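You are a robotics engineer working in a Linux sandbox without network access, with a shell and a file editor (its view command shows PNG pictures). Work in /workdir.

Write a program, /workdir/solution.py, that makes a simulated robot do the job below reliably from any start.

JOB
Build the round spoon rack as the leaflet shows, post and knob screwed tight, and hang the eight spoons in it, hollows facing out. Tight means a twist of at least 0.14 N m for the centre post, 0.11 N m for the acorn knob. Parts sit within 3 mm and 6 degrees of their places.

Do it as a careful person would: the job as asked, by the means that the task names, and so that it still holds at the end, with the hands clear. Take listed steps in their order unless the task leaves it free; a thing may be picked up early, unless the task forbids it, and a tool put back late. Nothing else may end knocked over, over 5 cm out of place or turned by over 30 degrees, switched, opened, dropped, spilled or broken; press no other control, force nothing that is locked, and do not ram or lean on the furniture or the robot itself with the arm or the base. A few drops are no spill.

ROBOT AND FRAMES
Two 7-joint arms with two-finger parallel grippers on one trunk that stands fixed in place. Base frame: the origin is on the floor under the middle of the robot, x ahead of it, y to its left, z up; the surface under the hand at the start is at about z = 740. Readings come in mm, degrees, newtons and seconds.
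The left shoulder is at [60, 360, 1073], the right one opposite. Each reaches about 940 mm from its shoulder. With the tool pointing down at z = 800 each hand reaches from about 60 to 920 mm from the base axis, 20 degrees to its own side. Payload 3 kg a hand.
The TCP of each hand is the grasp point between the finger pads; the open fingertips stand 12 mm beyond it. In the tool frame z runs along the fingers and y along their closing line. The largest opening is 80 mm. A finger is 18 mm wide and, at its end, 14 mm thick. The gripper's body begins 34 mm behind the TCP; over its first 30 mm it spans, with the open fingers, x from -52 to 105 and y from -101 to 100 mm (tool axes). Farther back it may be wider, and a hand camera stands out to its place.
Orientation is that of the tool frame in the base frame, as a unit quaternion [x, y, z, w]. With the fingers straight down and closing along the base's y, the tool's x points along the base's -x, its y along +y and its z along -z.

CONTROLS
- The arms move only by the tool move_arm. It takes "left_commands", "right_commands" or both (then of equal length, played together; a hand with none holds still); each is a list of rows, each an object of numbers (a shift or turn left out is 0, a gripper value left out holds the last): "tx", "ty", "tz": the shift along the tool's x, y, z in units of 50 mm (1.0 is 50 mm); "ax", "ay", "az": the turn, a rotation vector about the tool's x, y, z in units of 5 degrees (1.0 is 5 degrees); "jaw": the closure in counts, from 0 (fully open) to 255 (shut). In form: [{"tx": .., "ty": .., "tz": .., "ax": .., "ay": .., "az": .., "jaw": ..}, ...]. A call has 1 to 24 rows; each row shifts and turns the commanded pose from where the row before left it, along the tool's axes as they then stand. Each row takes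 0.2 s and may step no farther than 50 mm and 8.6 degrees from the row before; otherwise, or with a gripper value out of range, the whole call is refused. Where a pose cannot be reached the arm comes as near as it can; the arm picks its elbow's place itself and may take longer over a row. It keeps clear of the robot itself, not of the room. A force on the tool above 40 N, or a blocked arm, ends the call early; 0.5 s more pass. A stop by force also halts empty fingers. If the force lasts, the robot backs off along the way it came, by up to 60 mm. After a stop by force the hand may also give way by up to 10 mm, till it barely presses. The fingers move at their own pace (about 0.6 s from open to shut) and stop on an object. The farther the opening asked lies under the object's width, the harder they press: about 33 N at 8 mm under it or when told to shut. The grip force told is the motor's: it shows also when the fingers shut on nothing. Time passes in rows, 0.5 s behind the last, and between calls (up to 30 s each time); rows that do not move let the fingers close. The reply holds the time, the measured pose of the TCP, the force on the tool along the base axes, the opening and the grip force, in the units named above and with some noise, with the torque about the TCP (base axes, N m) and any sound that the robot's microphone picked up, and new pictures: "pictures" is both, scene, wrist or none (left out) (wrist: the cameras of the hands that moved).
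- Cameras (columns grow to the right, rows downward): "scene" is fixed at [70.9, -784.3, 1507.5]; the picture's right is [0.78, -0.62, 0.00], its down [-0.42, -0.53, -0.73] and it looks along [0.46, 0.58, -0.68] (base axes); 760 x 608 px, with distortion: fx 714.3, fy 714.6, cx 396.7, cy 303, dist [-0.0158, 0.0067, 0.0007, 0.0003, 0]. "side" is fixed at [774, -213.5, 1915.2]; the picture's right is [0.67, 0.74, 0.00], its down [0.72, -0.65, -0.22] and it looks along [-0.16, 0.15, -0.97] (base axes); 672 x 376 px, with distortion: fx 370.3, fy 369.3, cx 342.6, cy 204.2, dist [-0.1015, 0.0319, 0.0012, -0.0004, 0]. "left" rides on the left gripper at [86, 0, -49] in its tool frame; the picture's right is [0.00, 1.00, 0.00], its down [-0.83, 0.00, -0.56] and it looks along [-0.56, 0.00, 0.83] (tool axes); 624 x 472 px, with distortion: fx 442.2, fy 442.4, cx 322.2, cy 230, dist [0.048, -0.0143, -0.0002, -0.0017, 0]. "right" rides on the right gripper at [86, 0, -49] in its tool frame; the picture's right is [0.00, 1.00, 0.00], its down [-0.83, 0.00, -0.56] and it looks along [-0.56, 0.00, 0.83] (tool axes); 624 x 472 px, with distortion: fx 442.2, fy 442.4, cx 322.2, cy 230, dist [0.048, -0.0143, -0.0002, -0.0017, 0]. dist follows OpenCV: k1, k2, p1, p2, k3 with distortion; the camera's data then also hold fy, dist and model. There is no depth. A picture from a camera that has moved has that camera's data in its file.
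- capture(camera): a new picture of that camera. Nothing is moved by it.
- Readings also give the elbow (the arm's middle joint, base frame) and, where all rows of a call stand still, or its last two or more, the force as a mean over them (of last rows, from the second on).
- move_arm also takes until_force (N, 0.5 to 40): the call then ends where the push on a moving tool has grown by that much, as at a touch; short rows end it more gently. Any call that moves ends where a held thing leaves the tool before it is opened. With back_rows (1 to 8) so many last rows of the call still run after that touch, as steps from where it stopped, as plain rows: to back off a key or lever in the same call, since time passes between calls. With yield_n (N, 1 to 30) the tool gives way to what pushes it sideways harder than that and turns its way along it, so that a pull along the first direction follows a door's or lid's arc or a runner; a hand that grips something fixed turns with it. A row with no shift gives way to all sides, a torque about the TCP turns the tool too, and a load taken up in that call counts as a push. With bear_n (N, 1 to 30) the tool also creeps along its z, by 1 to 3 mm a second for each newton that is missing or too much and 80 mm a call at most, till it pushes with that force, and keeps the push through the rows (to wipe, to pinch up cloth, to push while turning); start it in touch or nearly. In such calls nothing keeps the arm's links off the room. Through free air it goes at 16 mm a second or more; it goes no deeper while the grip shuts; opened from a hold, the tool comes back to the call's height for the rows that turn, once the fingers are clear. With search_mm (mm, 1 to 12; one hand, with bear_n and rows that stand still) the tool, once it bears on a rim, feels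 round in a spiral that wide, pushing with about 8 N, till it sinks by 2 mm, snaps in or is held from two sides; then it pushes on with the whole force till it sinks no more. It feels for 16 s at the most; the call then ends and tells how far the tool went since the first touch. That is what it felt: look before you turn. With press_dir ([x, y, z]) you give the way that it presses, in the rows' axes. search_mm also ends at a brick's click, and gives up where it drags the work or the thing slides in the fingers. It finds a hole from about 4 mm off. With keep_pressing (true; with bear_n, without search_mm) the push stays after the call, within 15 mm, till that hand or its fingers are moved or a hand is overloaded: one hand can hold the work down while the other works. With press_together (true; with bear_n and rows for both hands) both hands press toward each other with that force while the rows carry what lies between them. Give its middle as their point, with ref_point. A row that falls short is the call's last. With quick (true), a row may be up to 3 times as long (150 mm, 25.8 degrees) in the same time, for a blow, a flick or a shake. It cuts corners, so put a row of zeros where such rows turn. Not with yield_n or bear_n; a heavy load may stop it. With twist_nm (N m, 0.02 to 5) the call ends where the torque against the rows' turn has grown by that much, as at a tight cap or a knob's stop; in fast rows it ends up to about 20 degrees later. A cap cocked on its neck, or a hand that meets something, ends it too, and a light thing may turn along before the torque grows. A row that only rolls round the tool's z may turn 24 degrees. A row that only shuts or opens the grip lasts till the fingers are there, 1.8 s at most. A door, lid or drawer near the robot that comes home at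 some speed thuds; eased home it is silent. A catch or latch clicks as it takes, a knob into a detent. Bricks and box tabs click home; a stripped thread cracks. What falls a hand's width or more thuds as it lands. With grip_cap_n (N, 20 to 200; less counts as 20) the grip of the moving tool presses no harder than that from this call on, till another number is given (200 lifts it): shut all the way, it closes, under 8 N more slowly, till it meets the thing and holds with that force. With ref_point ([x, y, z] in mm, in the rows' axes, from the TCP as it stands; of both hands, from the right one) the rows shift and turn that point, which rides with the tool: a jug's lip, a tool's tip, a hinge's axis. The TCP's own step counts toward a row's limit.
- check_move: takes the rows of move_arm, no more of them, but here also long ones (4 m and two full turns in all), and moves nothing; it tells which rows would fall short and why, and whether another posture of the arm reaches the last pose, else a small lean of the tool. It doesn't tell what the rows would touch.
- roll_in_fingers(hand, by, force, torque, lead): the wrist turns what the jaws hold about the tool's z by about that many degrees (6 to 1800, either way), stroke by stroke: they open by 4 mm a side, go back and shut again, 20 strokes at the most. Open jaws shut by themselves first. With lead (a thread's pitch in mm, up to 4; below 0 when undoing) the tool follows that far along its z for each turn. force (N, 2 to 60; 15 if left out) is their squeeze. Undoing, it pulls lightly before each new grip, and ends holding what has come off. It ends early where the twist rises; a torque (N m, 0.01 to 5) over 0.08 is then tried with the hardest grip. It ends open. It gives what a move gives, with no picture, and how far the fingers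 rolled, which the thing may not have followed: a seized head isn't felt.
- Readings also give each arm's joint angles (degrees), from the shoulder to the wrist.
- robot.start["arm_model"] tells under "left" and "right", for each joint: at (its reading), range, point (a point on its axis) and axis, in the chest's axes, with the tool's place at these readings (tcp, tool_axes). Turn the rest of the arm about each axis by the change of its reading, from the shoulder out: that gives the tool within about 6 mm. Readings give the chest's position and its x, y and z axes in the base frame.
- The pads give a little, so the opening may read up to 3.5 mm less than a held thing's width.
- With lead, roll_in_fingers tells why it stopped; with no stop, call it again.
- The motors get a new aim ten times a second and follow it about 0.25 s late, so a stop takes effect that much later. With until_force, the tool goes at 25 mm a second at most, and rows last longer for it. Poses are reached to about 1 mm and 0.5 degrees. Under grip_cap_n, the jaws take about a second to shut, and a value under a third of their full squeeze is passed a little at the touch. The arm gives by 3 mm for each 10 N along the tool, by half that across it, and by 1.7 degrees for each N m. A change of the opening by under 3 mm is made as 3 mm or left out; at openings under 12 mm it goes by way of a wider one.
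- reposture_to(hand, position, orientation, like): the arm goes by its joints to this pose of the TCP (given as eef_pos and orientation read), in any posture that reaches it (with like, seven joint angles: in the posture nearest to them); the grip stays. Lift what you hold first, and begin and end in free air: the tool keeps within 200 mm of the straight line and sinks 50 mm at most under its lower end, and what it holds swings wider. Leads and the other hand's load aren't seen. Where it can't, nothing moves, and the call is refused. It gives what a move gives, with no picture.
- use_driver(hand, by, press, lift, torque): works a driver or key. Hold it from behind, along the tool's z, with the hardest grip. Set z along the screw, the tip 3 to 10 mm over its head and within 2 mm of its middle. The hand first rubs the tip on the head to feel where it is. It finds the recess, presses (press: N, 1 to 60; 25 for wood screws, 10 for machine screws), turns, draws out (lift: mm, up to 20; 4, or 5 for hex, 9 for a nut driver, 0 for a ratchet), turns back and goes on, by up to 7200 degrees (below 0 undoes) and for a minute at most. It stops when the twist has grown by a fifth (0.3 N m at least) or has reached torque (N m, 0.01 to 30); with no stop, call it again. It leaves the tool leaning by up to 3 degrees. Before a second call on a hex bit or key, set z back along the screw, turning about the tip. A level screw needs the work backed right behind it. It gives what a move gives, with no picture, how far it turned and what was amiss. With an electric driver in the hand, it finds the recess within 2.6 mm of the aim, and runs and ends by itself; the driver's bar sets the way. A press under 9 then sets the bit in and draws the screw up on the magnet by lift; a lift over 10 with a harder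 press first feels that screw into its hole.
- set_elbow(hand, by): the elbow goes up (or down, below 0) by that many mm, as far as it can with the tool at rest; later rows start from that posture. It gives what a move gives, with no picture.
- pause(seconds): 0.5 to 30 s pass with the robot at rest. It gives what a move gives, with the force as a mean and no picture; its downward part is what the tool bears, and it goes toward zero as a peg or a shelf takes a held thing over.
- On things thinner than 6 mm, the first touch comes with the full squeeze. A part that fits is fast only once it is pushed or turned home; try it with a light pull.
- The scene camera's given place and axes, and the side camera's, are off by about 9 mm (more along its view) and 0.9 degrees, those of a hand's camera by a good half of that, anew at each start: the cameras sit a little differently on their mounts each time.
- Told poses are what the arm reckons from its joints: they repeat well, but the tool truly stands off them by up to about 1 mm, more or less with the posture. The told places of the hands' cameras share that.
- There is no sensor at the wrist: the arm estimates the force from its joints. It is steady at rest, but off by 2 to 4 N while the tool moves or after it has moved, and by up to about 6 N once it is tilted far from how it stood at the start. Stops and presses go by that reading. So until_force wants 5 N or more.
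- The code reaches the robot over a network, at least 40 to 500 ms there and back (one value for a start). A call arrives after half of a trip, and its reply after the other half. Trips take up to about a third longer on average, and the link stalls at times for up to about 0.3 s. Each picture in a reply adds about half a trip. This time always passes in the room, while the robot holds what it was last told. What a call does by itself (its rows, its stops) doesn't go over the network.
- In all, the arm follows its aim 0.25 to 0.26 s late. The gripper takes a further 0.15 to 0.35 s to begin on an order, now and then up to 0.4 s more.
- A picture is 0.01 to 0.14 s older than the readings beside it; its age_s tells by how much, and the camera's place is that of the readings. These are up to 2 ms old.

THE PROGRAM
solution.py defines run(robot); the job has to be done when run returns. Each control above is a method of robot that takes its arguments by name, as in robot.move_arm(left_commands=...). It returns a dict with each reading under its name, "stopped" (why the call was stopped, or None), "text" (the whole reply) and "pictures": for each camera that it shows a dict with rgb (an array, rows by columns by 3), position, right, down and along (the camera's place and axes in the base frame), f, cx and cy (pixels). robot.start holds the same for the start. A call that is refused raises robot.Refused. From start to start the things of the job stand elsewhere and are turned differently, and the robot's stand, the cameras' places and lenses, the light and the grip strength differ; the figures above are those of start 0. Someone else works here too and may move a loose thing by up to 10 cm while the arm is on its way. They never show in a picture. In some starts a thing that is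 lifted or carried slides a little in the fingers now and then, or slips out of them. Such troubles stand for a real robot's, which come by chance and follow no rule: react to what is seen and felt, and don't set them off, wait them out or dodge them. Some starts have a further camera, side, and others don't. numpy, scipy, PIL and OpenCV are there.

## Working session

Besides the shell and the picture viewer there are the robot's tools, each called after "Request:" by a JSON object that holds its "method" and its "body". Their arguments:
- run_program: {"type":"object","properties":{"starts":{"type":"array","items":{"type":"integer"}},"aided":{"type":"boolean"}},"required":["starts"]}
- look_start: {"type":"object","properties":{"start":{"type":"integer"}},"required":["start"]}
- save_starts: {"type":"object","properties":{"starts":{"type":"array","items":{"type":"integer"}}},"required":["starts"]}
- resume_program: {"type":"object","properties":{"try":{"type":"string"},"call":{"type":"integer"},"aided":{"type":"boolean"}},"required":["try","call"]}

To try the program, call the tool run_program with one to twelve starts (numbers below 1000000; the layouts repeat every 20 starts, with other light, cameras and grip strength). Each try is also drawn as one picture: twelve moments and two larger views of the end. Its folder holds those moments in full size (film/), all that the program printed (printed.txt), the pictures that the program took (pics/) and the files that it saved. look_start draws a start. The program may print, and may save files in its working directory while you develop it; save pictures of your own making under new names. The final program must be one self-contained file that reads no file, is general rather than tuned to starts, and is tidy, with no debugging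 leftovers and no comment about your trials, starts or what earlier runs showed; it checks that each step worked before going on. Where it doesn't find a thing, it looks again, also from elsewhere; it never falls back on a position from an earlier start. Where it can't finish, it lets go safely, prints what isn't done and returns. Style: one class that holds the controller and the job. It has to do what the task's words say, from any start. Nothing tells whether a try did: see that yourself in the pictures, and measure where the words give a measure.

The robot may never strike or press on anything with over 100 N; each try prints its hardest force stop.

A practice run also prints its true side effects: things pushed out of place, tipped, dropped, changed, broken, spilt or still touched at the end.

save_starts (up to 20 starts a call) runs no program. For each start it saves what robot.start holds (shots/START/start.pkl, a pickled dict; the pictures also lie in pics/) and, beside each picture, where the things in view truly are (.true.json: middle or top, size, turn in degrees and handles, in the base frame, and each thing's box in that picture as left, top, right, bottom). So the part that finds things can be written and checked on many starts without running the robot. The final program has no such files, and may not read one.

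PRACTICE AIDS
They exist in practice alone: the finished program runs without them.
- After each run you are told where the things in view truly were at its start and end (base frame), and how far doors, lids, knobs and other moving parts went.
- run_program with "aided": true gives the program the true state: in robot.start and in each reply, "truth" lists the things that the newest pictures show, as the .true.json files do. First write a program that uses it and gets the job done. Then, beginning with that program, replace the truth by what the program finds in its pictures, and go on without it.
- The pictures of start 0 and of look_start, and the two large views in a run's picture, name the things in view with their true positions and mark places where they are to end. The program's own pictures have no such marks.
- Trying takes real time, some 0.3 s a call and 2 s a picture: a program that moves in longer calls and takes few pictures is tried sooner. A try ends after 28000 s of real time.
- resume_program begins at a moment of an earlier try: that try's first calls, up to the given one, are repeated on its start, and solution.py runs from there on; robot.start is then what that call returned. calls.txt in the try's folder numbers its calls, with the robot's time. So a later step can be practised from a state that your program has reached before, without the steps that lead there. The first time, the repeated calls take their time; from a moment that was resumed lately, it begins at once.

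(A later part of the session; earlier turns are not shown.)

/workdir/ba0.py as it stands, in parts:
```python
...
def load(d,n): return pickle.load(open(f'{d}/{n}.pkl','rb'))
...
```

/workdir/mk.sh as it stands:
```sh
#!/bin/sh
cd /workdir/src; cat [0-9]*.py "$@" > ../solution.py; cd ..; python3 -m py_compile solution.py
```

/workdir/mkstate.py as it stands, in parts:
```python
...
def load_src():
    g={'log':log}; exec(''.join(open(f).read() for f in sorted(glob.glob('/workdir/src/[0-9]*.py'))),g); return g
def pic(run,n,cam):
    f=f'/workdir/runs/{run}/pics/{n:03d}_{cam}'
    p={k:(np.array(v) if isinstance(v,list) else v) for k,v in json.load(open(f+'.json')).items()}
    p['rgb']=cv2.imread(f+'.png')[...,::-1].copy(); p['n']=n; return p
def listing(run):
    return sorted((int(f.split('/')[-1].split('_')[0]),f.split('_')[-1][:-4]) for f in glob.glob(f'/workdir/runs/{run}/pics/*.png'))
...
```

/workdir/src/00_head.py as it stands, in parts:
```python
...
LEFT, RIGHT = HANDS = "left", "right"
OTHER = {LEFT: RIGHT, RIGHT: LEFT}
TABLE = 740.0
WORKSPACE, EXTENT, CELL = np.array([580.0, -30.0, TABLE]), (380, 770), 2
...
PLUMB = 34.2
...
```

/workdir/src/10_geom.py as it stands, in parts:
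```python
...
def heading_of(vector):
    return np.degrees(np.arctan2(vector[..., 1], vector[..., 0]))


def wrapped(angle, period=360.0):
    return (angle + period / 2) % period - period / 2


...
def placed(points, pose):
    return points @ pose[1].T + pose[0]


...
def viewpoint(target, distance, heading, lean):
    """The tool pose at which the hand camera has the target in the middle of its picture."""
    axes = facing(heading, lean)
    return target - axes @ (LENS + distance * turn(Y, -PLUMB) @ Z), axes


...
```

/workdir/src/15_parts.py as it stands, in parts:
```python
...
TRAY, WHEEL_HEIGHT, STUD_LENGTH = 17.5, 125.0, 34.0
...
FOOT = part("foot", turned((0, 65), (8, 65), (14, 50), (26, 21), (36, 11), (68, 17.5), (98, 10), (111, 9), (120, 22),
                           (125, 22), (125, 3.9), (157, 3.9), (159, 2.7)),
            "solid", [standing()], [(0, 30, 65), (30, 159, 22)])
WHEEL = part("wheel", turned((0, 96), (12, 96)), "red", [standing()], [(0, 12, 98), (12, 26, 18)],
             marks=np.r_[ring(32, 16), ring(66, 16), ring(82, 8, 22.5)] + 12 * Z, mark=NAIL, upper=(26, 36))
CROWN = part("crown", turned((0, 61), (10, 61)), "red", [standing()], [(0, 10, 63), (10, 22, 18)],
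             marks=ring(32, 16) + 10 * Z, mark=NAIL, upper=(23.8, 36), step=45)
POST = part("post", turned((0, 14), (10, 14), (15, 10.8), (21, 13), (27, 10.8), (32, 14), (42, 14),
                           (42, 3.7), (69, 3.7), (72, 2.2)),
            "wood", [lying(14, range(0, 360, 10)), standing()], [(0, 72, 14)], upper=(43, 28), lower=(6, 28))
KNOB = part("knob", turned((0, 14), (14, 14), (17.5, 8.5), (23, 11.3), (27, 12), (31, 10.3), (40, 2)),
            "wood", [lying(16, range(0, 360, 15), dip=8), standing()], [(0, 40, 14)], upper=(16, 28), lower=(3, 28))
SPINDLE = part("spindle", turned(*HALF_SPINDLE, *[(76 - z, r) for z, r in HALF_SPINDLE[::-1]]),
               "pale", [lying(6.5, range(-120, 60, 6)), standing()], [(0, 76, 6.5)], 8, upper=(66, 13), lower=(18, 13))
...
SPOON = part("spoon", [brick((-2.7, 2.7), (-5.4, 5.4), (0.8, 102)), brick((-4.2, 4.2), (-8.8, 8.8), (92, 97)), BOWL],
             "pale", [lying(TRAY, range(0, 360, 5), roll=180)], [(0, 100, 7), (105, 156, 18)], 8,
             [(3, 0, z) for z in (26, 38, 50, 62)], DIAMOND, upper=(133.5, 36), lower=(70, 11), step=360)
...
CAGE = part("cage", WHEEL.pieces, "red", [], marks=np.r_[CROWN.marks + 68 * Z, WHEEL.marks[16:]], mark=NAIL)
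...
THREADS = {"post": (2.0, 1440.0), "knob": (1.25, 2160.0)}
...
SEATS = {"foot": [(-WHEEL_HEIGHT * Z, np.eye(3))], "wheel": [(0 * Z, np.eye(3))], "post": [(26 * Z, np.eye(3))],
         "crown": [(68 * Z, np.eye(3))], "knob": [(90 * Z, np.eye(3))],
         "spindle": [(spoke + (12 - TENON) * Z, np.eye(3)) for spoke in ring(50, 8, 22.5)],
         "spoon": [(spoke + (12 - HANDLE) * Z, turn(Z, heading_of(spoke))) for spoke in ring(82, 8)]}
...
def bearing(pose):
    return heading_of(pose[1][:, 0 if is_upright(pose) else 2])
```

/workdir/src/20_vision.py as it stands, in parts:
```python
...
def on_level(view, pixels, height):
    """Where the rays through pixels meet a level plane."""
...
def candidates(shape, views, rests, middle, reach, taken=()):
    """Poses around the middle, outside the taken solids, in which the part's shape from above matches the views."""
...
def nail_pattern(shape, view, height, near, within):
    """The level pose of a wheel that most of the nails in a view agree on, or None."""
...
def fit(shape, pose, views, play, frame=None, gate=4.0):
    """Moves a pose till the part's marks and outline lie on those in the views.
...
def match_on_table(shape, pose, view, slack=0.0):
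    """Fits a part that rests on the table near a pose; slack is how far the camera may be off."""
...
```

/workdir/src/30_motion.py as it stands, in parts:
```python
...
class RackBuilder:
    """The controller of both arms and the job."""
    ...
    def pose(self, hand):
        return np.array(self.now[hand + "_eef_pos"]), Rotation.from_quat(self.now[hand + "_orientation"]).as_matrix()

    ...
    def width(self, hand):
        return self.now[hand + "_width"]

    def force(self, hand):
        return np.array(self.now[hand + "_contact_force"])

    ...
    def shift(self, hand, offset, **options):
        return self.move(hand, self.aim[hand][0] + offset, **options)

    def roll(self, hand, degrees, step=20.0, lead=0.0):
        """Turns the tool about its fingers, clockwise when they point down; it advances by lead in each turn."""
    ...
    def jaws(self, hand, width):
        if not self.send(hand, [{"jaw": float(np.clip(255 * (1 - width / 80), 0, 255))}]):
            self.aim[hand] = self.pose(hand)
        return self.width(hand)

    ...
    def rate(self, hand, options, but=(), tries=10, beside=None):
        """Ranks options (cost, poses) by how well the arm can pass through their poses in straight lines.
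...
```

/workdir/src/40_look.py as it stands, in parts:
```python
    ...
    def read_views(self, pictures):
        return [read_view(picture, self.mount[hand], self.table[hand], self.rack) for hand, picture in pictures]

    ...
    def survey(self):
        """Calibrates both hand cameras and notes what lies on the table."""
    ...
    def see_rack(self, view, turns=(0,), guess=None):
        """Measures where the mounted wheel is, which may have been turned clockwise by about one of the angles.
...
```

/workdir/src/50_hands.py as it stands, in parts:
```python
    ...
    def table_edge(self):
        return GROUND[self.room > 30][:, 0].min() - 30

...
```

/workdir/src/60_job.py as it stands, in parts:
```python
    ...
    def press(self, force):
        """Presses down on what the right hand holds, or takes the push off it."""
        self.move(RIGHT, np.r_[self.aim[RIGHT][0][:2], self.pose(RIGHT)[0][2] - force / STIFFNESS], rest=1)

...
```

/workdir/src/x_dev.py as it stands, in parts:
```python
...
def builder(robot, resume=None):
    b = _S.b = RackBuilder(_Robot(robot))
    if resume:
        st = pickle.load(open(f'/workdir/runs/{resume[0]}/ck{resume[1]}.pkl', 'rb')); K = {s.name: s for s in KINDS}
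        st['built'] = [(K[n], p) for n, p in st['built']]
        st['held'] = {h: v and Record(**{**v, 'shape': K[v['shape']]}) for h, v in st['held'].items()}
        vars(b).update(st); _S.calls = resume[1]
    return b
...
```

```bash
cd /workdir && python3 - <<'E'
from mkstate import *
for run in ('058_start202',):
    out=[]
    for n,c in listing(run):
        if 520<n<960 and c=='right':
            p=json.load(open(f'runs/{run}/pics/{n:03d}_{c}.json'))
            out.append(f"{n}:{p['position'][2]:.0f}/{np.degrees(np.arctan2(p['along'][1],p['along'][0])):.0f}")
    print(' '.join(out))
E
grep -v -E 'reposture_to$|capture$|move_arm$' runs/058_start202/calls.txt | head
```

```text
523:1044/77 536:1115/6 539:1043/4 551:1115/-121 555:853/7 567:1054/-2 581:884/23 595:1065/-149 609:1075/-150 618:1025/-150 626:1023/-149 634:1023/-150 642:1022/-150 651:1022/-150 659:1020/-149 667:1021/-150 676:1020/-150 681:1020/-165 684:1020/-180 687:1019/165 690:1019/150 693:1018/135 696:1018/120 699:1017/105 702:1017/90 705:1017/75 708:1017/60 711:1016/45 714:1018/30 717:1017/16 721:1016/0 724:1017/-15 727:1017/-30 731:1186/0 733:1186/0 736:1069/-165 741:1018/-179 744:1018/165 747:1017/149 750:1017/135 753:1017/120 756:1017/105 759:1017/90 763:1017/75 766:1017/61 769:1016/45 772:1016/30 775:1017/15 778:1017/1 781:1016/-14 784:1016/-30 787:1017/-45 791:1185/1 793:1185/1 796:1070/-150 801:1018/-164 804:1018/-180 808:1018/166 811:1017/150 814:1017/135 817:1017/120 820:1017/105 823:1018/90 826:1016/75 829:1016/60 832:1016/45 835:1017/30 838:1017/16 841:1016/1 844:1016/-14 847:1017/-29 851:1186/0 853:1186/0 857:1069/-165 862:1018/-180 865:1018/165 868:1018/150 871:1017/135 874:1017/120 877:1017/105 880:1016/90 883:1017/75 886:1016/60 889:1016/46 892:1016/31 895:1017/15 899:1186/0 930:1078/128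 939:1023/127
```

```bash
cd /workdir && cat > t3.py <<'E'
from mkstate import *
g=load_src(); globals().update(g)
run=sys.argv[1]; a,z=map(int,sys.argv[2:4]); xy=list(map(float,sys.argv[4:6]))
b=RackBuilder(Record(start=pickle.load(open(glob.glob('/workdir/shots/*/start.pkl')[0],'rb'))))
vars(b).update(pickle.load(open(f'runs/{run}/survey.pkl','rb')))
b.built=[(s,SEATS[s.name][0]) for s in (FOOT,WHEEL,POST,CROWN)]
first=True
for n,c in listing(run):
    if a<=n<=z and c=='right':
        v=b.read_views([(c,pic(run,n,c))])[0]; hd=heading_of(v.axes[:,2])
        if first:
            b.rack=nail_pattern(CAGE,v,865,np.array(xy),50); ok=b.see_rack(v,(0,22.5),b.rack); first=False; last=hd
        before=b.spun; d=wrapped(last-hd); last=hd
        if v.position[2]>1100: ok=b.see_rack(v,(0,22.5),nail_pattern(CAGE,v,865,np.array(xy),50))
        else: ok=b.see_rack(v,np.arange(-5,21,5))
        m=fit(CAGE,b.rack,[v],[3,3,.3,0,0,2])
        print(n,'z%.1f hand %.0f'%(v.position[2],d),ok,'turn %.1f'%(b.spun-before),np.round(b.rack[0][:2],1),m.marks)
E
python3 t3.py 058_start202 609 899 485 -96
```

```text
609 z1076.2 hand 0 True turn 0.0 [479.  -92.8] 19
618 z1026.2 hand 0 True turn -0.2 [478.4 -92.6] 18
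626 z1024.2 hand -1 True turn -0.0 [478.4 -92.4] 18
634 z1023.8 hand 0 True turn -0.0 [478.3 -92.8] 17
642 z1022.9 hand -0 True turn -0.0 [478.4 -92.7] 16
651 z1022.9 hand 0 True turn 0.0 [478.4 -92.6] 16
659 z1021.3 hand -0 True turn -0.1 [478.5 -92.6] 16
667 z1021.6 hand 1 True turn 0.1 [478.3 -92.8] 16
676 z1021.0 hand -0 True turn -0.0 [478.4 -92.7] 16
681 z1021.3 hand 15 True turn 0.1 [478.5 -92.6] 17
684 z1020.3 hand 15 True turn 0.2 [479.  -92.7] 16
687 z1019.9 hand 15 True turn -0.1 [478.4 -92.8] 16
690 z1019.6 hand 15 True turn 0.1 [478.7 -93.1] 16
693 z1019.1 hand 15 True turn 0.2 [478.5 -92.7] 16
696 z1019.1 hand 15 True turn 0.5 [478.3 -92.2] 16
699 z1017.5 hand 15 True turn 8.5 [479.1 -91.5] 16
702 z1018.1 hand 15 True turn 17.5 [477.6 -92.4] 16
705 z1017.8 hand 15 True turn 13.5 [479.5 -90.9] 16
708 z1017.4 hand 15 True turn 0.1 [479.4 -90.9] 16
711 z1017.2 hand 15 True turn 0.1 [479.3 -90.9] 15
714 z1018.4 hand 15 True turn 3.6 [479.3 -92.1] 16
717 z1017.6 hand 14 True turn -0.0 [479.2 -91.8] 16
721 z1016.9 hand 15 True turn 0.0 [478.8 -91.8] 14
724 z1017.6 hand 15 True turn 0.0 [478.9 -91.8] 16
727 z1018.0 hand 15 True turn 14.0 [477.3 -92.3] 16
731 z1186.3 hand -30 True turn 0.3 [477.8 -92.4] 26
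733 z1186.3 hand 0 True turn 0.0 [477.8 -92.4] 26
736 z1069.9 hand 164 True turn -0.1 [478.1 -92.5] 20
741 z1019.1 hand 15 True turn 5.7 [479.1 -91.1] 15
744 z1018.3 hand 15 True turn -0.0 [478.8 -91.2] 14
747 z1018.2 hand 16 True turn -0.1 [478.8 -91.1] 15
750 z1018.0 hand 14 True turn 9.0 [476.8 -91.6] 14
753 z1017.9 hand 15 True turn 12.1 [478.1 -90.3] 14
756 z1017.4 hand 16 True turn 0.1 [478.2 -90.3] 16
759 z1017.6 hand 15 True turn 0.0 [478.3 -90.4] 14
763 z1017.9 hand 15 True turn 2.5 [478.3 -90.1] 16
766 z1017.7 hand 14 True turn 11.7 [479.4 -89. ] 16
769 z1016.9 hand 15 True turn 0.1 [479.6 -88.8] 16
772 z1016.8 hand 15 True turn 0.1 [479.5 -89.1] 14
775 z1017.5 hand 15 True turn 1.8 [481.1 -91.6] 16
778 z1017.5 hand 15 True turn 3.6 [481.5 -91.3] 16
781 z1017.2 hand 15 True turn 0.1 [481.6 -91.3] 16
784 z1016.9 hand 15 True turn -0.1 [481.5 -91.2] 16
787 z1017.9 hand 15 True turn 10.8 [479.5 -94.1] 16
791 z1186.2 hand -45 True turn 0.0 [479.7 -94.4] 26
793 z1186.1 hand 0 True turn 0.0 [479.5 -94.3] 26
796 z1070.5 hand 150 True turn 0.1 [479.8 -94.5] 19
801 z1018.5 hand 14 True turn -0.4 [480.  -94.5] 14
804 z1018.3 hand 15 True turn 0.0 [480.1 -94.6] 12
808 z1018.4 hand 15 True turn 11.8 [479.4 -92.4] 14
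811 z1018.0 hand 15 True turn 15.7 [478.  -93.5] 16
814 z1018.2 hand 15 True turn 13.7 [479.9 -92.5] 14
817 z1017.9 hand 15 True turn 0.1 [479.8 -92.3] 13
820 z1017.8 hand 15 True turn -0.0 [479.4 -92.2] 12
823 z1018.3 hand 15 True turn 2.8 [479.6 -91.9] 13
826 z1017.1 hand 15 True turn 10.9 [481.3 -91. ] 14
829 z1017.0 hand 15 True turn 0.0 [481.6 -90.8] 15
832 z1016.9 hand 15 True turn 0.0 [481.6 -90.8] 15
835 z1017.9 hand 15 True turn 0.8 [483.  -93.4] 15
838 z1017.4 hand 15 True turn 12.1 [484.  -92.6] 15
841 z1016.9 hand 15 True turn 0.1 [484.1 -92.7] 17
844 z1017.0 hand 15 True turn 0.0 [483.9 -92.6] 16
847 z1017.9 hand 15 True turn 2.0 [484.8 -96.8] 15
851 z1186.5 hand -29 True turn 0.4 [484.8 -97.1] 25
853 z1186.4 hand 0 True turn 0.0 [484.8 -97. ] 26
857 z1070.1 hand 165 True turn 0.2 [484.9 -97.4] 17
862 z1019.0 hand 14 True turn 10.9 [485.7 -96.9] 15
865 z1018.5 hand 15 True turn -0.0 [486.  -97.1] 17
868 z1018.4 hand 16 True turn -0.1 [485.8 -97.3] 15
871 z1018.2 hand 14 True turn 2.1 [484.1 -97.4] 13
874 z1017.9 hand 15 True turn 12.3 [485.1 -96.5] 12
877 z1017.6 hand 15 True turn 12.3 [485.8 -95.8] 13
880 z1017.1 hand 15 True turn 0.0 [485.7 -95.9] 13
883 z1017.9 hand 15 True turn 14.2 [484.5 -96.3] 14
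886 z1017.2 hand 15 True turn -0.0 [484.7 -96.4] 13
889 z1017.3 hand 14 True turn -0.0 [484.3 -96.2] 12
892 z1017.0 hand 15 True turn 0.1 [484.5 -96.1] 12
895 z1017.7 hand 15 True turn 14.3 [483.1 -97.1] 13
899 z1186.9 hand 15 True turn -0.0 [483.3 -97.1] 26
```

```bash
cd /workdir && cat >> mkstate.py <<'E'
def callmap(run):
    caps=[int(l.split()[0]) for l in open(f'/workdir/runs/{run}/calls.txt') if 'capture' in l]
    pics=[n for n,c in listing(run) if n>0]
    return dict(zip(pics,caps)),len(caps),len(pics)
E
python3 -c "
from mkstate import *
m,a,b=callmap('058_start202'); print(a,b,m[609],m[676],m[681])
m,a,b=callmap('058_start197'); print(a,b,{k:v for k,v in m.items() if 990<k<1140})"; sed -n 650,680p runs/058_start202/calls.txt | tr '\n' ';'; python3 -c "
import pickle,glob
t=pickle.load(open(sorted(glob.glob('runs/057_start158/truth*.pkl'))[0],'rb')); print(t[0]); print([x['name'] for x in t])
t=pickle.load(open(sorted(glob.glob('runs/057_start158/truth*.pkl'))[1],'rb')); print([x['name'] for x in t])"
```

```text
224 224 558 622 627
244 244 {997: 935, 1009: 946, 1023: 960, 1031: 968, 1038: 974, 1049: 985, 1061: 997, 1070: 1006, 1076: 1012, 1089: 1023, 1103: 1037, 1111: 1045, 1115: 1049, 1120: 1054, 1122: 1056, 1124: 1058, 1126: 1060, 1129: 1062, 1131: 1064, 1133: 1066, 1135: 1068, 1137: 1070}
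650 1052.7 s move_arm;651 1053.0 s capture;652 1055.0 s move_arm;653 1056.6 s move_arm;654 1056.8 s capture;655 1058.9 s move_arm;656 1060.4 s move_arm;657 1060.6 s capture;658 1062.6 s move_arm;659 1064.9 s move_arm;660 1065.2 s capture;661 1067.1 s move_arm;662 1068.6 s move_arm;663 1068.9 s capture;664 1070.9 s move_arm;665 1072.4 s move_arm;666 1072.7 s capture;667 1074.7 s move_arm;668 1076.2 s move_arm;669 1076.4 s capture;670 1078.3 s move_arm;671 1079.8 s move_arm;672 1080.1 s capture;673 1082.2 s move_arm;674 1083.8 s move_arm;675 1085.7 s reposture_to;676 1085.9 s capture;677 1087.5 s reposture_to;678 1087.7 s capture;679 1089.0 s move_arm;680 1094.7 s reposture_to;{'name': 'spoon rack foot', 'centre': [619.0, 72.0, 819.0], 'size': [130.0, 130.0, 159.0], 'yaw': 41.0, 'tilt': 0, 'foot_top_z': [740.0, 899.0]}
['spoon rack foot', 'large spoon wheel', 'small crown wheel', 'boxwood spindle', 'boxwood spindle', 'boxwood spindle', 'boxwood spindle', 'boxwood spindle', 'boxwood spindle', 'boxwood spindle', 'boxwood spindle', 'boxwood spoon', 'boxwood spoon', 'boxwood spoon', 'boxwood spoon', 'boxwood spoon']
['spoon rack foot', 'large spoon wheel', 'small crown wheel', 'boxwood spindle', 'boxwood spindle', 'boxwood spindle', 'boxwood spindle', 'boxwood spindle', 'boxwood spindle', 'boxwood spindle', 'boxwood spindle', 'boxwood spoon', 'boxwood spoon', 'boxwood spoon', 'boxwood spoon', 'boxwood spoon']
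```

```bash
cd /workdir && cat >> src/x_dev.py <<'E'
def from_survey(robot, run, xy, shapes):
    b = builder(robot); vars(b).update(pickle.load(open(f'/workdir/runs/{run}/survey.pkl', 'rb')))
    b.built = [(s, seat) for s in shapes for seat in SEATS[s.name]]
    for s in shapes: b.loose[s.name] = []
    b.rack = np.array([*xy, TABLE + WHEEL_HEIGHT]), np.eye(3)
    b.driven = {n: r for n, (p, r) in THREADS.items()}
    return b
E
cat > src/x9.py <<'E'
def run(robot):
    b = from_survey(robot, '058_start202', (478.4, -92.7), (FOOT, WHEEL, POST, SPINDLE, CROWN, KNOB))
    def tz(): return b.now['right_wrist_torque'][2]
    def truth(tag):
        T = {}
        for t in b.robot.capture(camera='right')['truth']:
            T.setdefault(t['name'], t)
        a = {k.split()[-1]: (t['yaw']) for k, t in T.items() if k not in ('boxwood spoon', 'boxwood spindle')}
        print(tag, 'F %.1f T %.2f w %.1f z %.1f hand %.0f' % (b.force(RIGHT)[2], tz(), b.width(RIGHT), b.pose(RIGHT)[0][2], heading_of(b.pose(RIGHT)[1][:, 0])), a)
    b.jaws(RIGHT, 0); print(b.now['right_grip_force'])
    truth('start')
    for push in (11, 15, 15, 0) * 4:
        b.press(push)
        if not push: truth('  released')
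        s = ''
        for _ in range(3):
            b.roll(RIGHT, 5, 4); s += ' %.2f/%.1f' % (tz(), b.width(RIGHT))
        truth(f'{push} {s}')
    b.jaws(RIGHT, 42); truth('open'); b.shift(RIGHT, 60 * Z, step=15); truth('end')
E
./mk.sh x_dev.py x9.py
```

```text
(no output)
```

Request:
{"method": "resume_program", "body": {"try": "058_start202", "call": 622, "aided": true}}

```text
start 202: the program ran to its end; ended at 1102 s after 90 calls; force stops 1, the hardest at 40 N; side effects: none; picture: runs/059_start202/film.png
truly, at the start (base frame, mm): spoon rack foot middle [483.0, -96.0, 819.0], turned 69.0 degrees; large spoon wheel middle [519.0, -311.0, 753.0], turned -90.0 degrees; small crown wheel middle [459.0, -504.0, 751.0], turned -105.0 degrees; boxwood spindle middle [320.0, -229.0, 784.0], turned -81.0 degrees; boxwood spindle middle [327.0, -271.0, 784.0], turned -81.0 degrees; boxwood spindle middle [333.0, -312.0, 784.0], turned -81.0 degrees; boxwood spindle middle [340.0, -354.0, 784.0], turned -81.0 degrees; boxwood spindle middle [364.0, -222.0, 784.0], turned -81.0 degrees; boxwood spindle middle [370.0, -264.0, 784.0], turned -81.0 degrees; boxwood spindle middle [377.0, -305.0, 784.0], turned -81.0 degrees; boxwood spindle middle [383.0, -347.0, 784.0], turned -81.0 degrees; boxwood spoon middle [367.0, 342.0, 756.0], turned -102.0 degrees; boxwood spoon middle [355.0, 285.0, 756.0], turned -102.0 degrees; boxwood spoon middle [343.0, 228.0, 756.0], turned -102.0 degrees; boxwood spoon middle [331.0, 171.0, 756.0], turned -102.0 degrees; boxwood spoon middle [584.0, 327.0, 756.0], turned -88.0 degrees
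truly, at the end (base frame, mm): spoon rack foot middle [481.0, -93.0, 819.0], turned -10.0 degrees; large spoon wheel middle [480.0, -93.0, 878.0], turned -143.0 degrees; small crown wheel middle [481.0, -94.0, 944.0], turned -144.0 degrees; boxwood spindle middle [493.0, -142.0, 905.0], turned -116.0 degrees; boxwood spindle middle [455.0, -136.0, 905.0], turned -165.0 degrees; boxwood spindle middle [432.0, -106.0, 905.0], turned 27.0 degrees; boxwood spindle middle [438.0, -68.0, 905.0], turned 31.0 degrees; boxwood spindle middle [468.0, -45.0, 905.0], turned -169.0 degrees; boxwood spindle middle [506.0, -51.0, 905.0], turned 177.0 degrees; boxwood spindle middle [529.0, -81.0, 905.0], turned 45.0 degrees; boxwood spindle middle [524.0, -119.0, 905.0], turned 47.0 degrees; boxwood spoon middle [367.0, 342.0, 756.0], turned -102.0 degrees; boxwood spoon middle [355.0, 285.0, 756.0], turned -102.0 degrees; boxwood spoon middle [343.0, 228.0, 756.0], turned -102.0 degrees; boxwood spoon middle [331.0, 171.0, 756.0], turned -102.0 degrees; boxwood spoon middle [584.0, 327.0, 756.0], turned -88.0 degrees
25.9
start F -0.3 T 0.02 w 25.4 z 971.6 hand 30 {'foot': 19.0, 'wheel': -115.0}
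11  0.01/25.4 0.07/25.4 -0.04/25.4 F 13.7 T -0.04 w 25.4 z 971.1 hand 15 {'foot': 19.0, 'wheel': -115.0}
15  0.09/25.4 0.05/25.4 0.01/25.4 F 13.9 T 0.01 w 25.4 z 969.7 hand 0 {'foot': 19.0, 'wheel': -115.0}
15  0.00/25.4 -0.03/25.4 0.02/25.4 F 15.6 T 0.02 w 25.4 z 968.7 hand -15 {'foot': 19.0, 'wheel': -115.0}
  released F -1.2 T 0.01 w 25.4 z 968.8 hand -15 {'foot': 19.0, 'wheel': -115.0}
0  0.16/25.4 0.22/25.4 0.14/25.4 F -0.7 T 0.14 w 25.4 z 968.7 hand -30 {'foot': 19.0, 'wheel': -115.0}
11  0.11/25.4 -0.11/25.4 0.16/25.4 F 14.8 T 0.16 w 25.4 z 968.6 hand -45 {'foot': 19.0, 'wheel': -115.0}
15  0.20/25.4 0.19/25.4 0.14/25.4 F 19.4 T 0.14 w 25.4 z 968.5 hand -60 {'foot': 19.0, 'wheel': -115.0}
15  0.37/25.4 0.48/26.1 0.28/26.9 F 17.7 T 0.28 w 26.9 z 968.7 hand -74 {'foot': 16.0, 'wheel': -118.0}
  released F -0.3 T -0.03 w 26.5 z 968.6 hand -75 {'foot': 16.0, 'wheel': -118.0}
0  0.01/26.5 0.00/26.5 0.02/26.5 F -0.8 T 0.02 w 26.5 z 968.8 hand -90 {'foot': 1.0, 'wheel': -133.0}
11  0.17/26.9 0.25/27.3 0.19/27.3 F 13.9 T 0.19 w 27.3 z 968.6 hand -105 {'foot': 0.0, 'wheel': -134.0}
15  0.18/26.9 0.07/26.5 -0.02/25.7 F 18.9 T -0.02 w 25.7 z 968.5 hand -120 {'foot': 0.0, 'wheel': -134.0}
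15  0.32/25.4 0.42/25.7 0.29/26.5 F 18.0 T 0.29 w 26.5 z 968.1 hand -134 {'foot': -2.0, 'wheel': -136.0}
  released F 1.2 T 0.05 w 26.5 z 968.3 hand -135 {'foot': -2.0, 'wheel': -136.0}
0  0.09/26.5 0.36/26.9 0.21/27.3 F 3.3 T 0.21 w 27.3 z 968.7 hand -150 {'foot': -8.0, 'wheel': -141.0}
11  0.23/27.3 0.02/27.3 0.05/26.9 F 14.2 T 0.05 w 26.9 z 968.5 hand -165 {'foot': -8.0, 'wheel': -141.0}
15  0.04/26.1 0.01/25.4 0.47/25.4 F 19.3 T 0.47 w 25.4 z 968.4 hand -179 {'foot': -8.0, 'wheel': -141.0}
15  0.29/26.1 0.42/26.9 0.25/27.3 F 19.8 T 0.25 w 27.3 z 968.3 hand 165 {'foot': -8.0, 'wheel': -141.0}
  released F 1.3 T -0.09 w 27.3 z 968.4 hand 165 {'foot': -9.0, 'wheel': -142.0}
0  0.15/27.3 0.11/27.3 0.07/26.9 F 2.5 T 0.07 w 26.9 z 968.6 hand 150 {'foot': -10.0, 'wheel': -144.0}
open F -0.8 T 0.01 w 42.1 z 967.7 hand 150 {'foot': -10.0, 'wheel': -144.0}
end F -1.6 T -0.17 w 42.1 z 1028.8 hand 150 {'foot': -10.0, 'wheel': -144.0}
```

```bash
cd /workdir && cat > t4.py <<'E'
from mkstate import *
g=load_src(); globals().update(g)
run='058_start200'
b=RackBuilder(Record(start=pickle.load(open(glob.glob('/workdir/shots/*/start.pkl')[0],'rb'))))
vars(b).update(pickle.load(open(f'runs/{run}/survey.pkl','rb')))
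print('edge',b.table_edge())
for ns in ((3,6,8,10),(1520,1522,1524,1526)):
    vs=b.read_views([('left',pic(run,n,'left')) for n in ns])
    print([np.round(v.position) for v in vs],[np.round(on_level(v,[[312,0],[312,v.colour.shape[0]],[0,230],[624,230]],740)[:,:2]).tolist() for v in vs])
    for p in candidates(SPOON,vs,SPOON.rests[0],WORKSPACE,EXTENT):
        if p[0][0]>700: print(np.round(placed(78*Z,p)),round(bearing(p)),[(round(m.outline,2),m.marks,np.round(placed(78*Z,m.pose))) for v in vs[1:3] for m in [match_on_table(SPOON,p,v)]])
E
python3 t4.py; sed -n 1,75p src/50_hands.py
```

```text
edge 424.0
[array([ 421.,  348., 1236.]), array([ 648.,  348., 1226.]), array([ 550.,   48., 1194.]), array([ 422.,   47., 1236.])] [[[169.0, 338.0], [553.0, 336.0], [422.0, -5.0], [424.0, 681.0]], [[515.0, 337.0], [891.0, 334.0], [749.0, -8.0], [751.0, 679.0]], [[523.0, 38.0], [911.0, 35.0], [751.0, -306.0], [750.0, 380.0]], [[168.0, 34.0], [552.0, 35.0], [423.0, -307.0], [421.0, 379.0]]]
[781. 203. 758.] -40 [(np.float64(0.92), np.int64(0), array([781., 203., 758.])), (np.float64(0.9), np.int64(3), array([784., 204., 758.]))]
[817. 249. 758.] -40 [(np.float64(0.93), np.int64(3), array([816., 249., 758.])), (np.float64(0.87), np.int64(3), array([819., 249., 758.]))]
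[835. 307. 758.] -40 [(np.float64(0.51), np.int64(1), array([833., 309., 758.])), (np.float64(0.45), np.int64(2), array([836., 309., 758.]))]
[742. 160. 758.] 135 [(np.float64(0.21), np.int64(0), array([740., 162., 758.])), (np.float64(0.22), np.int64(0), array([743., 164., 758.]))]
[array([ 422.,  347., 1236.]), array([ 649.,  348., 1226.]), array([ 550.,   47., 1195.]), array([ 421.,   48., 1237.])] [[[168.0, 339.0], [552.0, 336.0], [421.0, -4.0], [424.0, 682.0]], [[515.0, 338.0], [891.0, 334.0], [749.0, -7.0], [752.0, 680.0]], [[523.0, 39.0], [911.0, 35.0], [750.0, -306.0], [751.0, 383.0]], [[168.0, 35.0], [553.0, 35.0], [423.0, -308.0], [423.0, 379.0]]]
[839. 305. 758.] -40 [(np.float64(0.67), np.int64(0), array([844., 301., 758.])), (np.float64(0.56), np.int64(2), array([846., 302., 758.]))]

    # ------------------------------------------------------------ taking, passing and setting down

    def close_on(self, hand, shape, pose, along, width, spare=1.5):
        """Shuts the jaws on a part, which they centre and square between them, and checks that they hold it."""
        found = self.jaws(hand, 0)
        if self.now["stopped"] or not width - 7 < found < width + spare:
            self.jaws(hand, max(found, width) + 14)
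            raise Trouble(f"the {hand} hand missed the {shape.name}")
        inside = relative(self.pose(hand), pose)
        pivot, axes = placed(along * Z, inside) * [1, 0, 1], inside[1]
        _, broadside, endwise = (axes * axes[1]).T
        across = unit(broadside if shape is SPOON else max(endwise, Y - endwise, key=length))
        axes = turn(np.cross(across, Y), np.degrees(1)) @ axes
        inside = pivot - along * axes[:, 2], axes
        self.held[hand] = Record(shape=shape, pose=inside, taken=inside, pivot=pivot, width=found, rest=pose,
                                 bumped=False)

    def let_go(self, hand, lift, spare=14):
        self.held[hand], width = None, self.held[hand].width
        self.jaws(hand, width + spare)
        self.shift(hand, lift * Z, step=15)

    def grips(self, shape, pose, leans, skews):
        """The ways (cost, tool axes) to set the hand over a part on the table."""
        if not is_upright(pose):
            rolls = (0, 12, -12) if shape is SPOON and placed(shape.lower[0] * Z, pose)[2] > TABLE + 10 else (0,)
            return [(abs(lean) / 6 + abs(roll) / 5, turn(toward(heading), roll) @ facing(heading, lean))
                    for heading, lean, roll in product(bearing(pose) + skews, leans, rolls)]
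        leans = (0, 10, -10, 20, -20, 28) if shape is SPINDLE else (0,)
        return [(abs(heading) / 90 + abs(lean) / 3, facing(heading, lean))
                for heading in wrapped(bearing(pose) + np.arange(22.5, 360, 45)) for lean in leans]

    def obstruction(self, pose, hold, skew):
        """The share of the place for the open fingers beside a lying part that other things take up.

        A part that lies raised is free, but for the ends of a spoon, which rest on the bars of its tray.
        """
        point, out = placed(hold[0] * Z, pose), opening_for(hold[1], skew) / 2
        if is_upright(pose) or point[2] > TABLE + TRAY - 1:
            return float(hold in HOLDS["spoon"])
        tips = brick((-8, -4, 0, 4, 8), np.outer((-1, 1), out + np.arange(1, 14, 3)).ravel(), (0,))
        tips = placed(tips, (point, turn(Z, bearing(pose) + skew)))
        return np.mean((on_ground(self.room, tips) == 0) & (tips[:, 0] > self.table_edge() + 15))

    def grasp(self, hand, shape, pose, hold=None, skew=0):
        """Takes a loose part and lifts it: to use it, or by the given hold (place on its axis, width) to move it.

        A part that is taken a little askew turns as the jaws shut. A standing post or knob is centred both ways.
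        """
        def way_in(pose, axes):
            """The point that is gripped and the way back from it."""
            point = placed(along * Z, pose)
            if upright:
                return point, Z
            fingertips = max(TABLE, point[2] - shape.radius) + 1.5 + np.abs(axes[2]) @ (9, 0, 12)
            return np.r_[point[:2], max(point[2] + 2.5, fingertips)], -axes[:, 2]

        def promising(axes):
            """Whether the grip has not failed twice, and the fingers get to it without touching the rack."""
            point, back = way_in(pose, axes)
            failures = sum(length((spot - point)[:2]) < 8 and abs(across @ axes[:, 1]) > 0.96
                           for spot, across in self.failed_grips)
            out = opening_for(width, skew) / 2 + 7
            fingers = placed(brick((0,), (-out, out), range(3, -90, -10)), (point, axes))
            return failures < 2 and all(distance_to(solid, fingers).min() > 10 for solid in self.solids(but=self.loose))

        upright, askew = is_upright(pose), skew % 90 != 0
        along, width = hold or (shape.upper if upright else shape.lower)
        hover = shape.height - along + 55 if upright else 85
        swings = range(0, 91, 15) if shape.name in THREADS and upright and not hold else (0,)
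        grips = self.grips(shape, pose, *((MOVING_LEANS, [skew, skew + 180]) if hold else (PASSING_LEANS, [0])))
        grips = [(cost, axes) for cost, axes in grips if promising(axes)]
        if not grips:
            raise OutOfReach(f"the {shape.name} cannot be gripped there")
```

```bash
cd /workdir && cat > t5.py <<'E'
from mkstate import *
g=load_src(); globals().update(g)
run='058_start200'
b=RackBuilder(Record(start=pickle.load(open('/workdir/shots/0/start.pkl','rb'))))
vars(b).update(pickle.load(open(f'runs/{run}/survey.pkl','rb')))
for hand,y in ((LEFT,400),(LEFT,0),(RIGHT,-150),(RIGHT,-570)):
    for x in (750,800,850,900,950):
        keys=[(swing,ml,f) for swing in (0,-15,15,-30,30) for ml in (0,-12,-24,-36) for f in (0,60,120)]
        r=b.rate(hand,[(abs(s)/10+abs(ml)/8+f/40,[viewpoint(np.array([x,y,TABLE]),490+f,s,PLUMB+ml)]) for s,ml,f in keys],but=(OTHER[hand],))
        print(hand,y,x,[(round(float(c),1),keys[n]) for c,n,_ in r[:3]])
E
python3 t5.py; for s in 192 193 194 195 196 197 198 199 201 202 203; do python3 - <<E
import json,glob
E
done; python3 - <<'E'
import json,glob
mx=[]
for d in sorted(glob.glob('/workdir/shots/*/'),key=lambda s:int(s.split('/')[-2])):
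    T=[t for f in glob.glob(d+'pics/*.true.json') for t in (lambda j:j if isinstance(j,list) else j.get('things',j.get('truth',[])))(json.load(open(f)))]
    sp=[t['centre'] for t in T if t['name']=='boxwood spoon']
    if sp: mx.append((d.split('/')[-2],max(c[0] for c in sp),max(c[1] for c in sp)))
print(mx)
E
```

```text
left 400 750 [(3.9, (0, -12, 0)), (4.2, (0, -24, 0)), (5.0, (0, -36, 0))]
left 400 800 [(4.5, (0, -24, 0)), (5.2, (0, -36, 0)), (5.9, (15, -24, 0))]
left 400 850 [(4.8, (0, -24, 0)), (5.4, (0, -36, 0)), (6.3, (15, -24, 0))]
left 400 900 [(5.7, (0, -36, 0)), (7.1, (0, -36, 60)), (7.1, (15, -36, 0))]
left 400 950 [(6.0, (0, -36, 0)), (7.4, (0, -36, 60)), (7.4, (15, -36, 0))]
left 0 750 [(4.8, (0, -24, 0)), (5.6, (0, -36, 0)), (6.1, (-15, -24, 0))]
left 0 800 [(5.3, (0, -24, 0)), (5.8, (0, -36, 0)), (6.6, (-15, -24, 0))]
left 0 850 [(6.0, (0, -36, 0)), (7.2, (-15, -36, 0)), (7.4, (0, -36, 60))]
left 0 900 [(6.3, (0, -36, 0)), (7.6, (-15, -36, 0)), (7.7, (0, -36, 60))]
left 0 950 [(7.1, (0, -36, 0)), (8.1, (-15, -36, 0)), (8.2, (0, -36, 60))]
right -150 750 [(4.2, (0, -24, 0)), (5.1, (0, -36, 0)), (5.6, (15, -24, 0))]
right -150 800 [(4.5, (0, -24, 0)), (5.3, (0, -36, 0)), (5.9, (15, -24, 0))]
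right -150 850 [(5.0, (0, -24, 0)), (5.5, (0, -36, 0)), (6.4, (15, -24, 0))]
right -150 900 [(5.8, (0, -36, 0)), (7.1, (15, -36, 0)), (7.2, (0, -36, 60))]
right -150 950 [(6.1, (0, -36, 0)), (7.4, (15, -36, 0)), (7.5, (0, -36, 60))]
right -570 750 [(4.4, (0, -24, 0)), (5.2, (0, -36, 0)), (5.7, (-15, -24, 0))]
right -570 800 [(4.7, (0, -24, 0)), (5.4, (0, -36, 0)), (6.1, (-15, -24, 0))]
right -570 850 [(5.1, (0, -24, 0)), (5.6, (0, -36, 0)), (6.5, (-15, -24, 0))]
right -570 900 [(5.8, (0, -36, 0)), (7.2, (-15, -36, 0)), (7.2, (0, -36, 60))]
right -570 950 [(6.2, (0, -36, 0)), (7.5, (-15, -36, 0)), (7.6, (0, -36, 60))]
[('0', 853.0, 296.0), ('1', 565.0, 310.0), ('2', 584.0, 342.0), ('3', 705.0, 322.0), ('4', 660.0, 308.0), ('5', 646.0, 302.0), ('6', 650.0, 276.0), ('7', 568.0, 379.0), ('8', 703.0, 292.0), ('9', 618.0, 228.0), ('10', 647.0, 344.0), ('11', 657.0, 342.0), ('12', 632.0, 434.0), ('13', 646.0, 439.0), ('14', 691.0, 289.0), ('15', 701.0, 245.0), ('16', 596.0, 240.0), ('17', 528.0, 311.0), ('18', 645.0, 416.0), ('19', 689.0, 322.0)]
```

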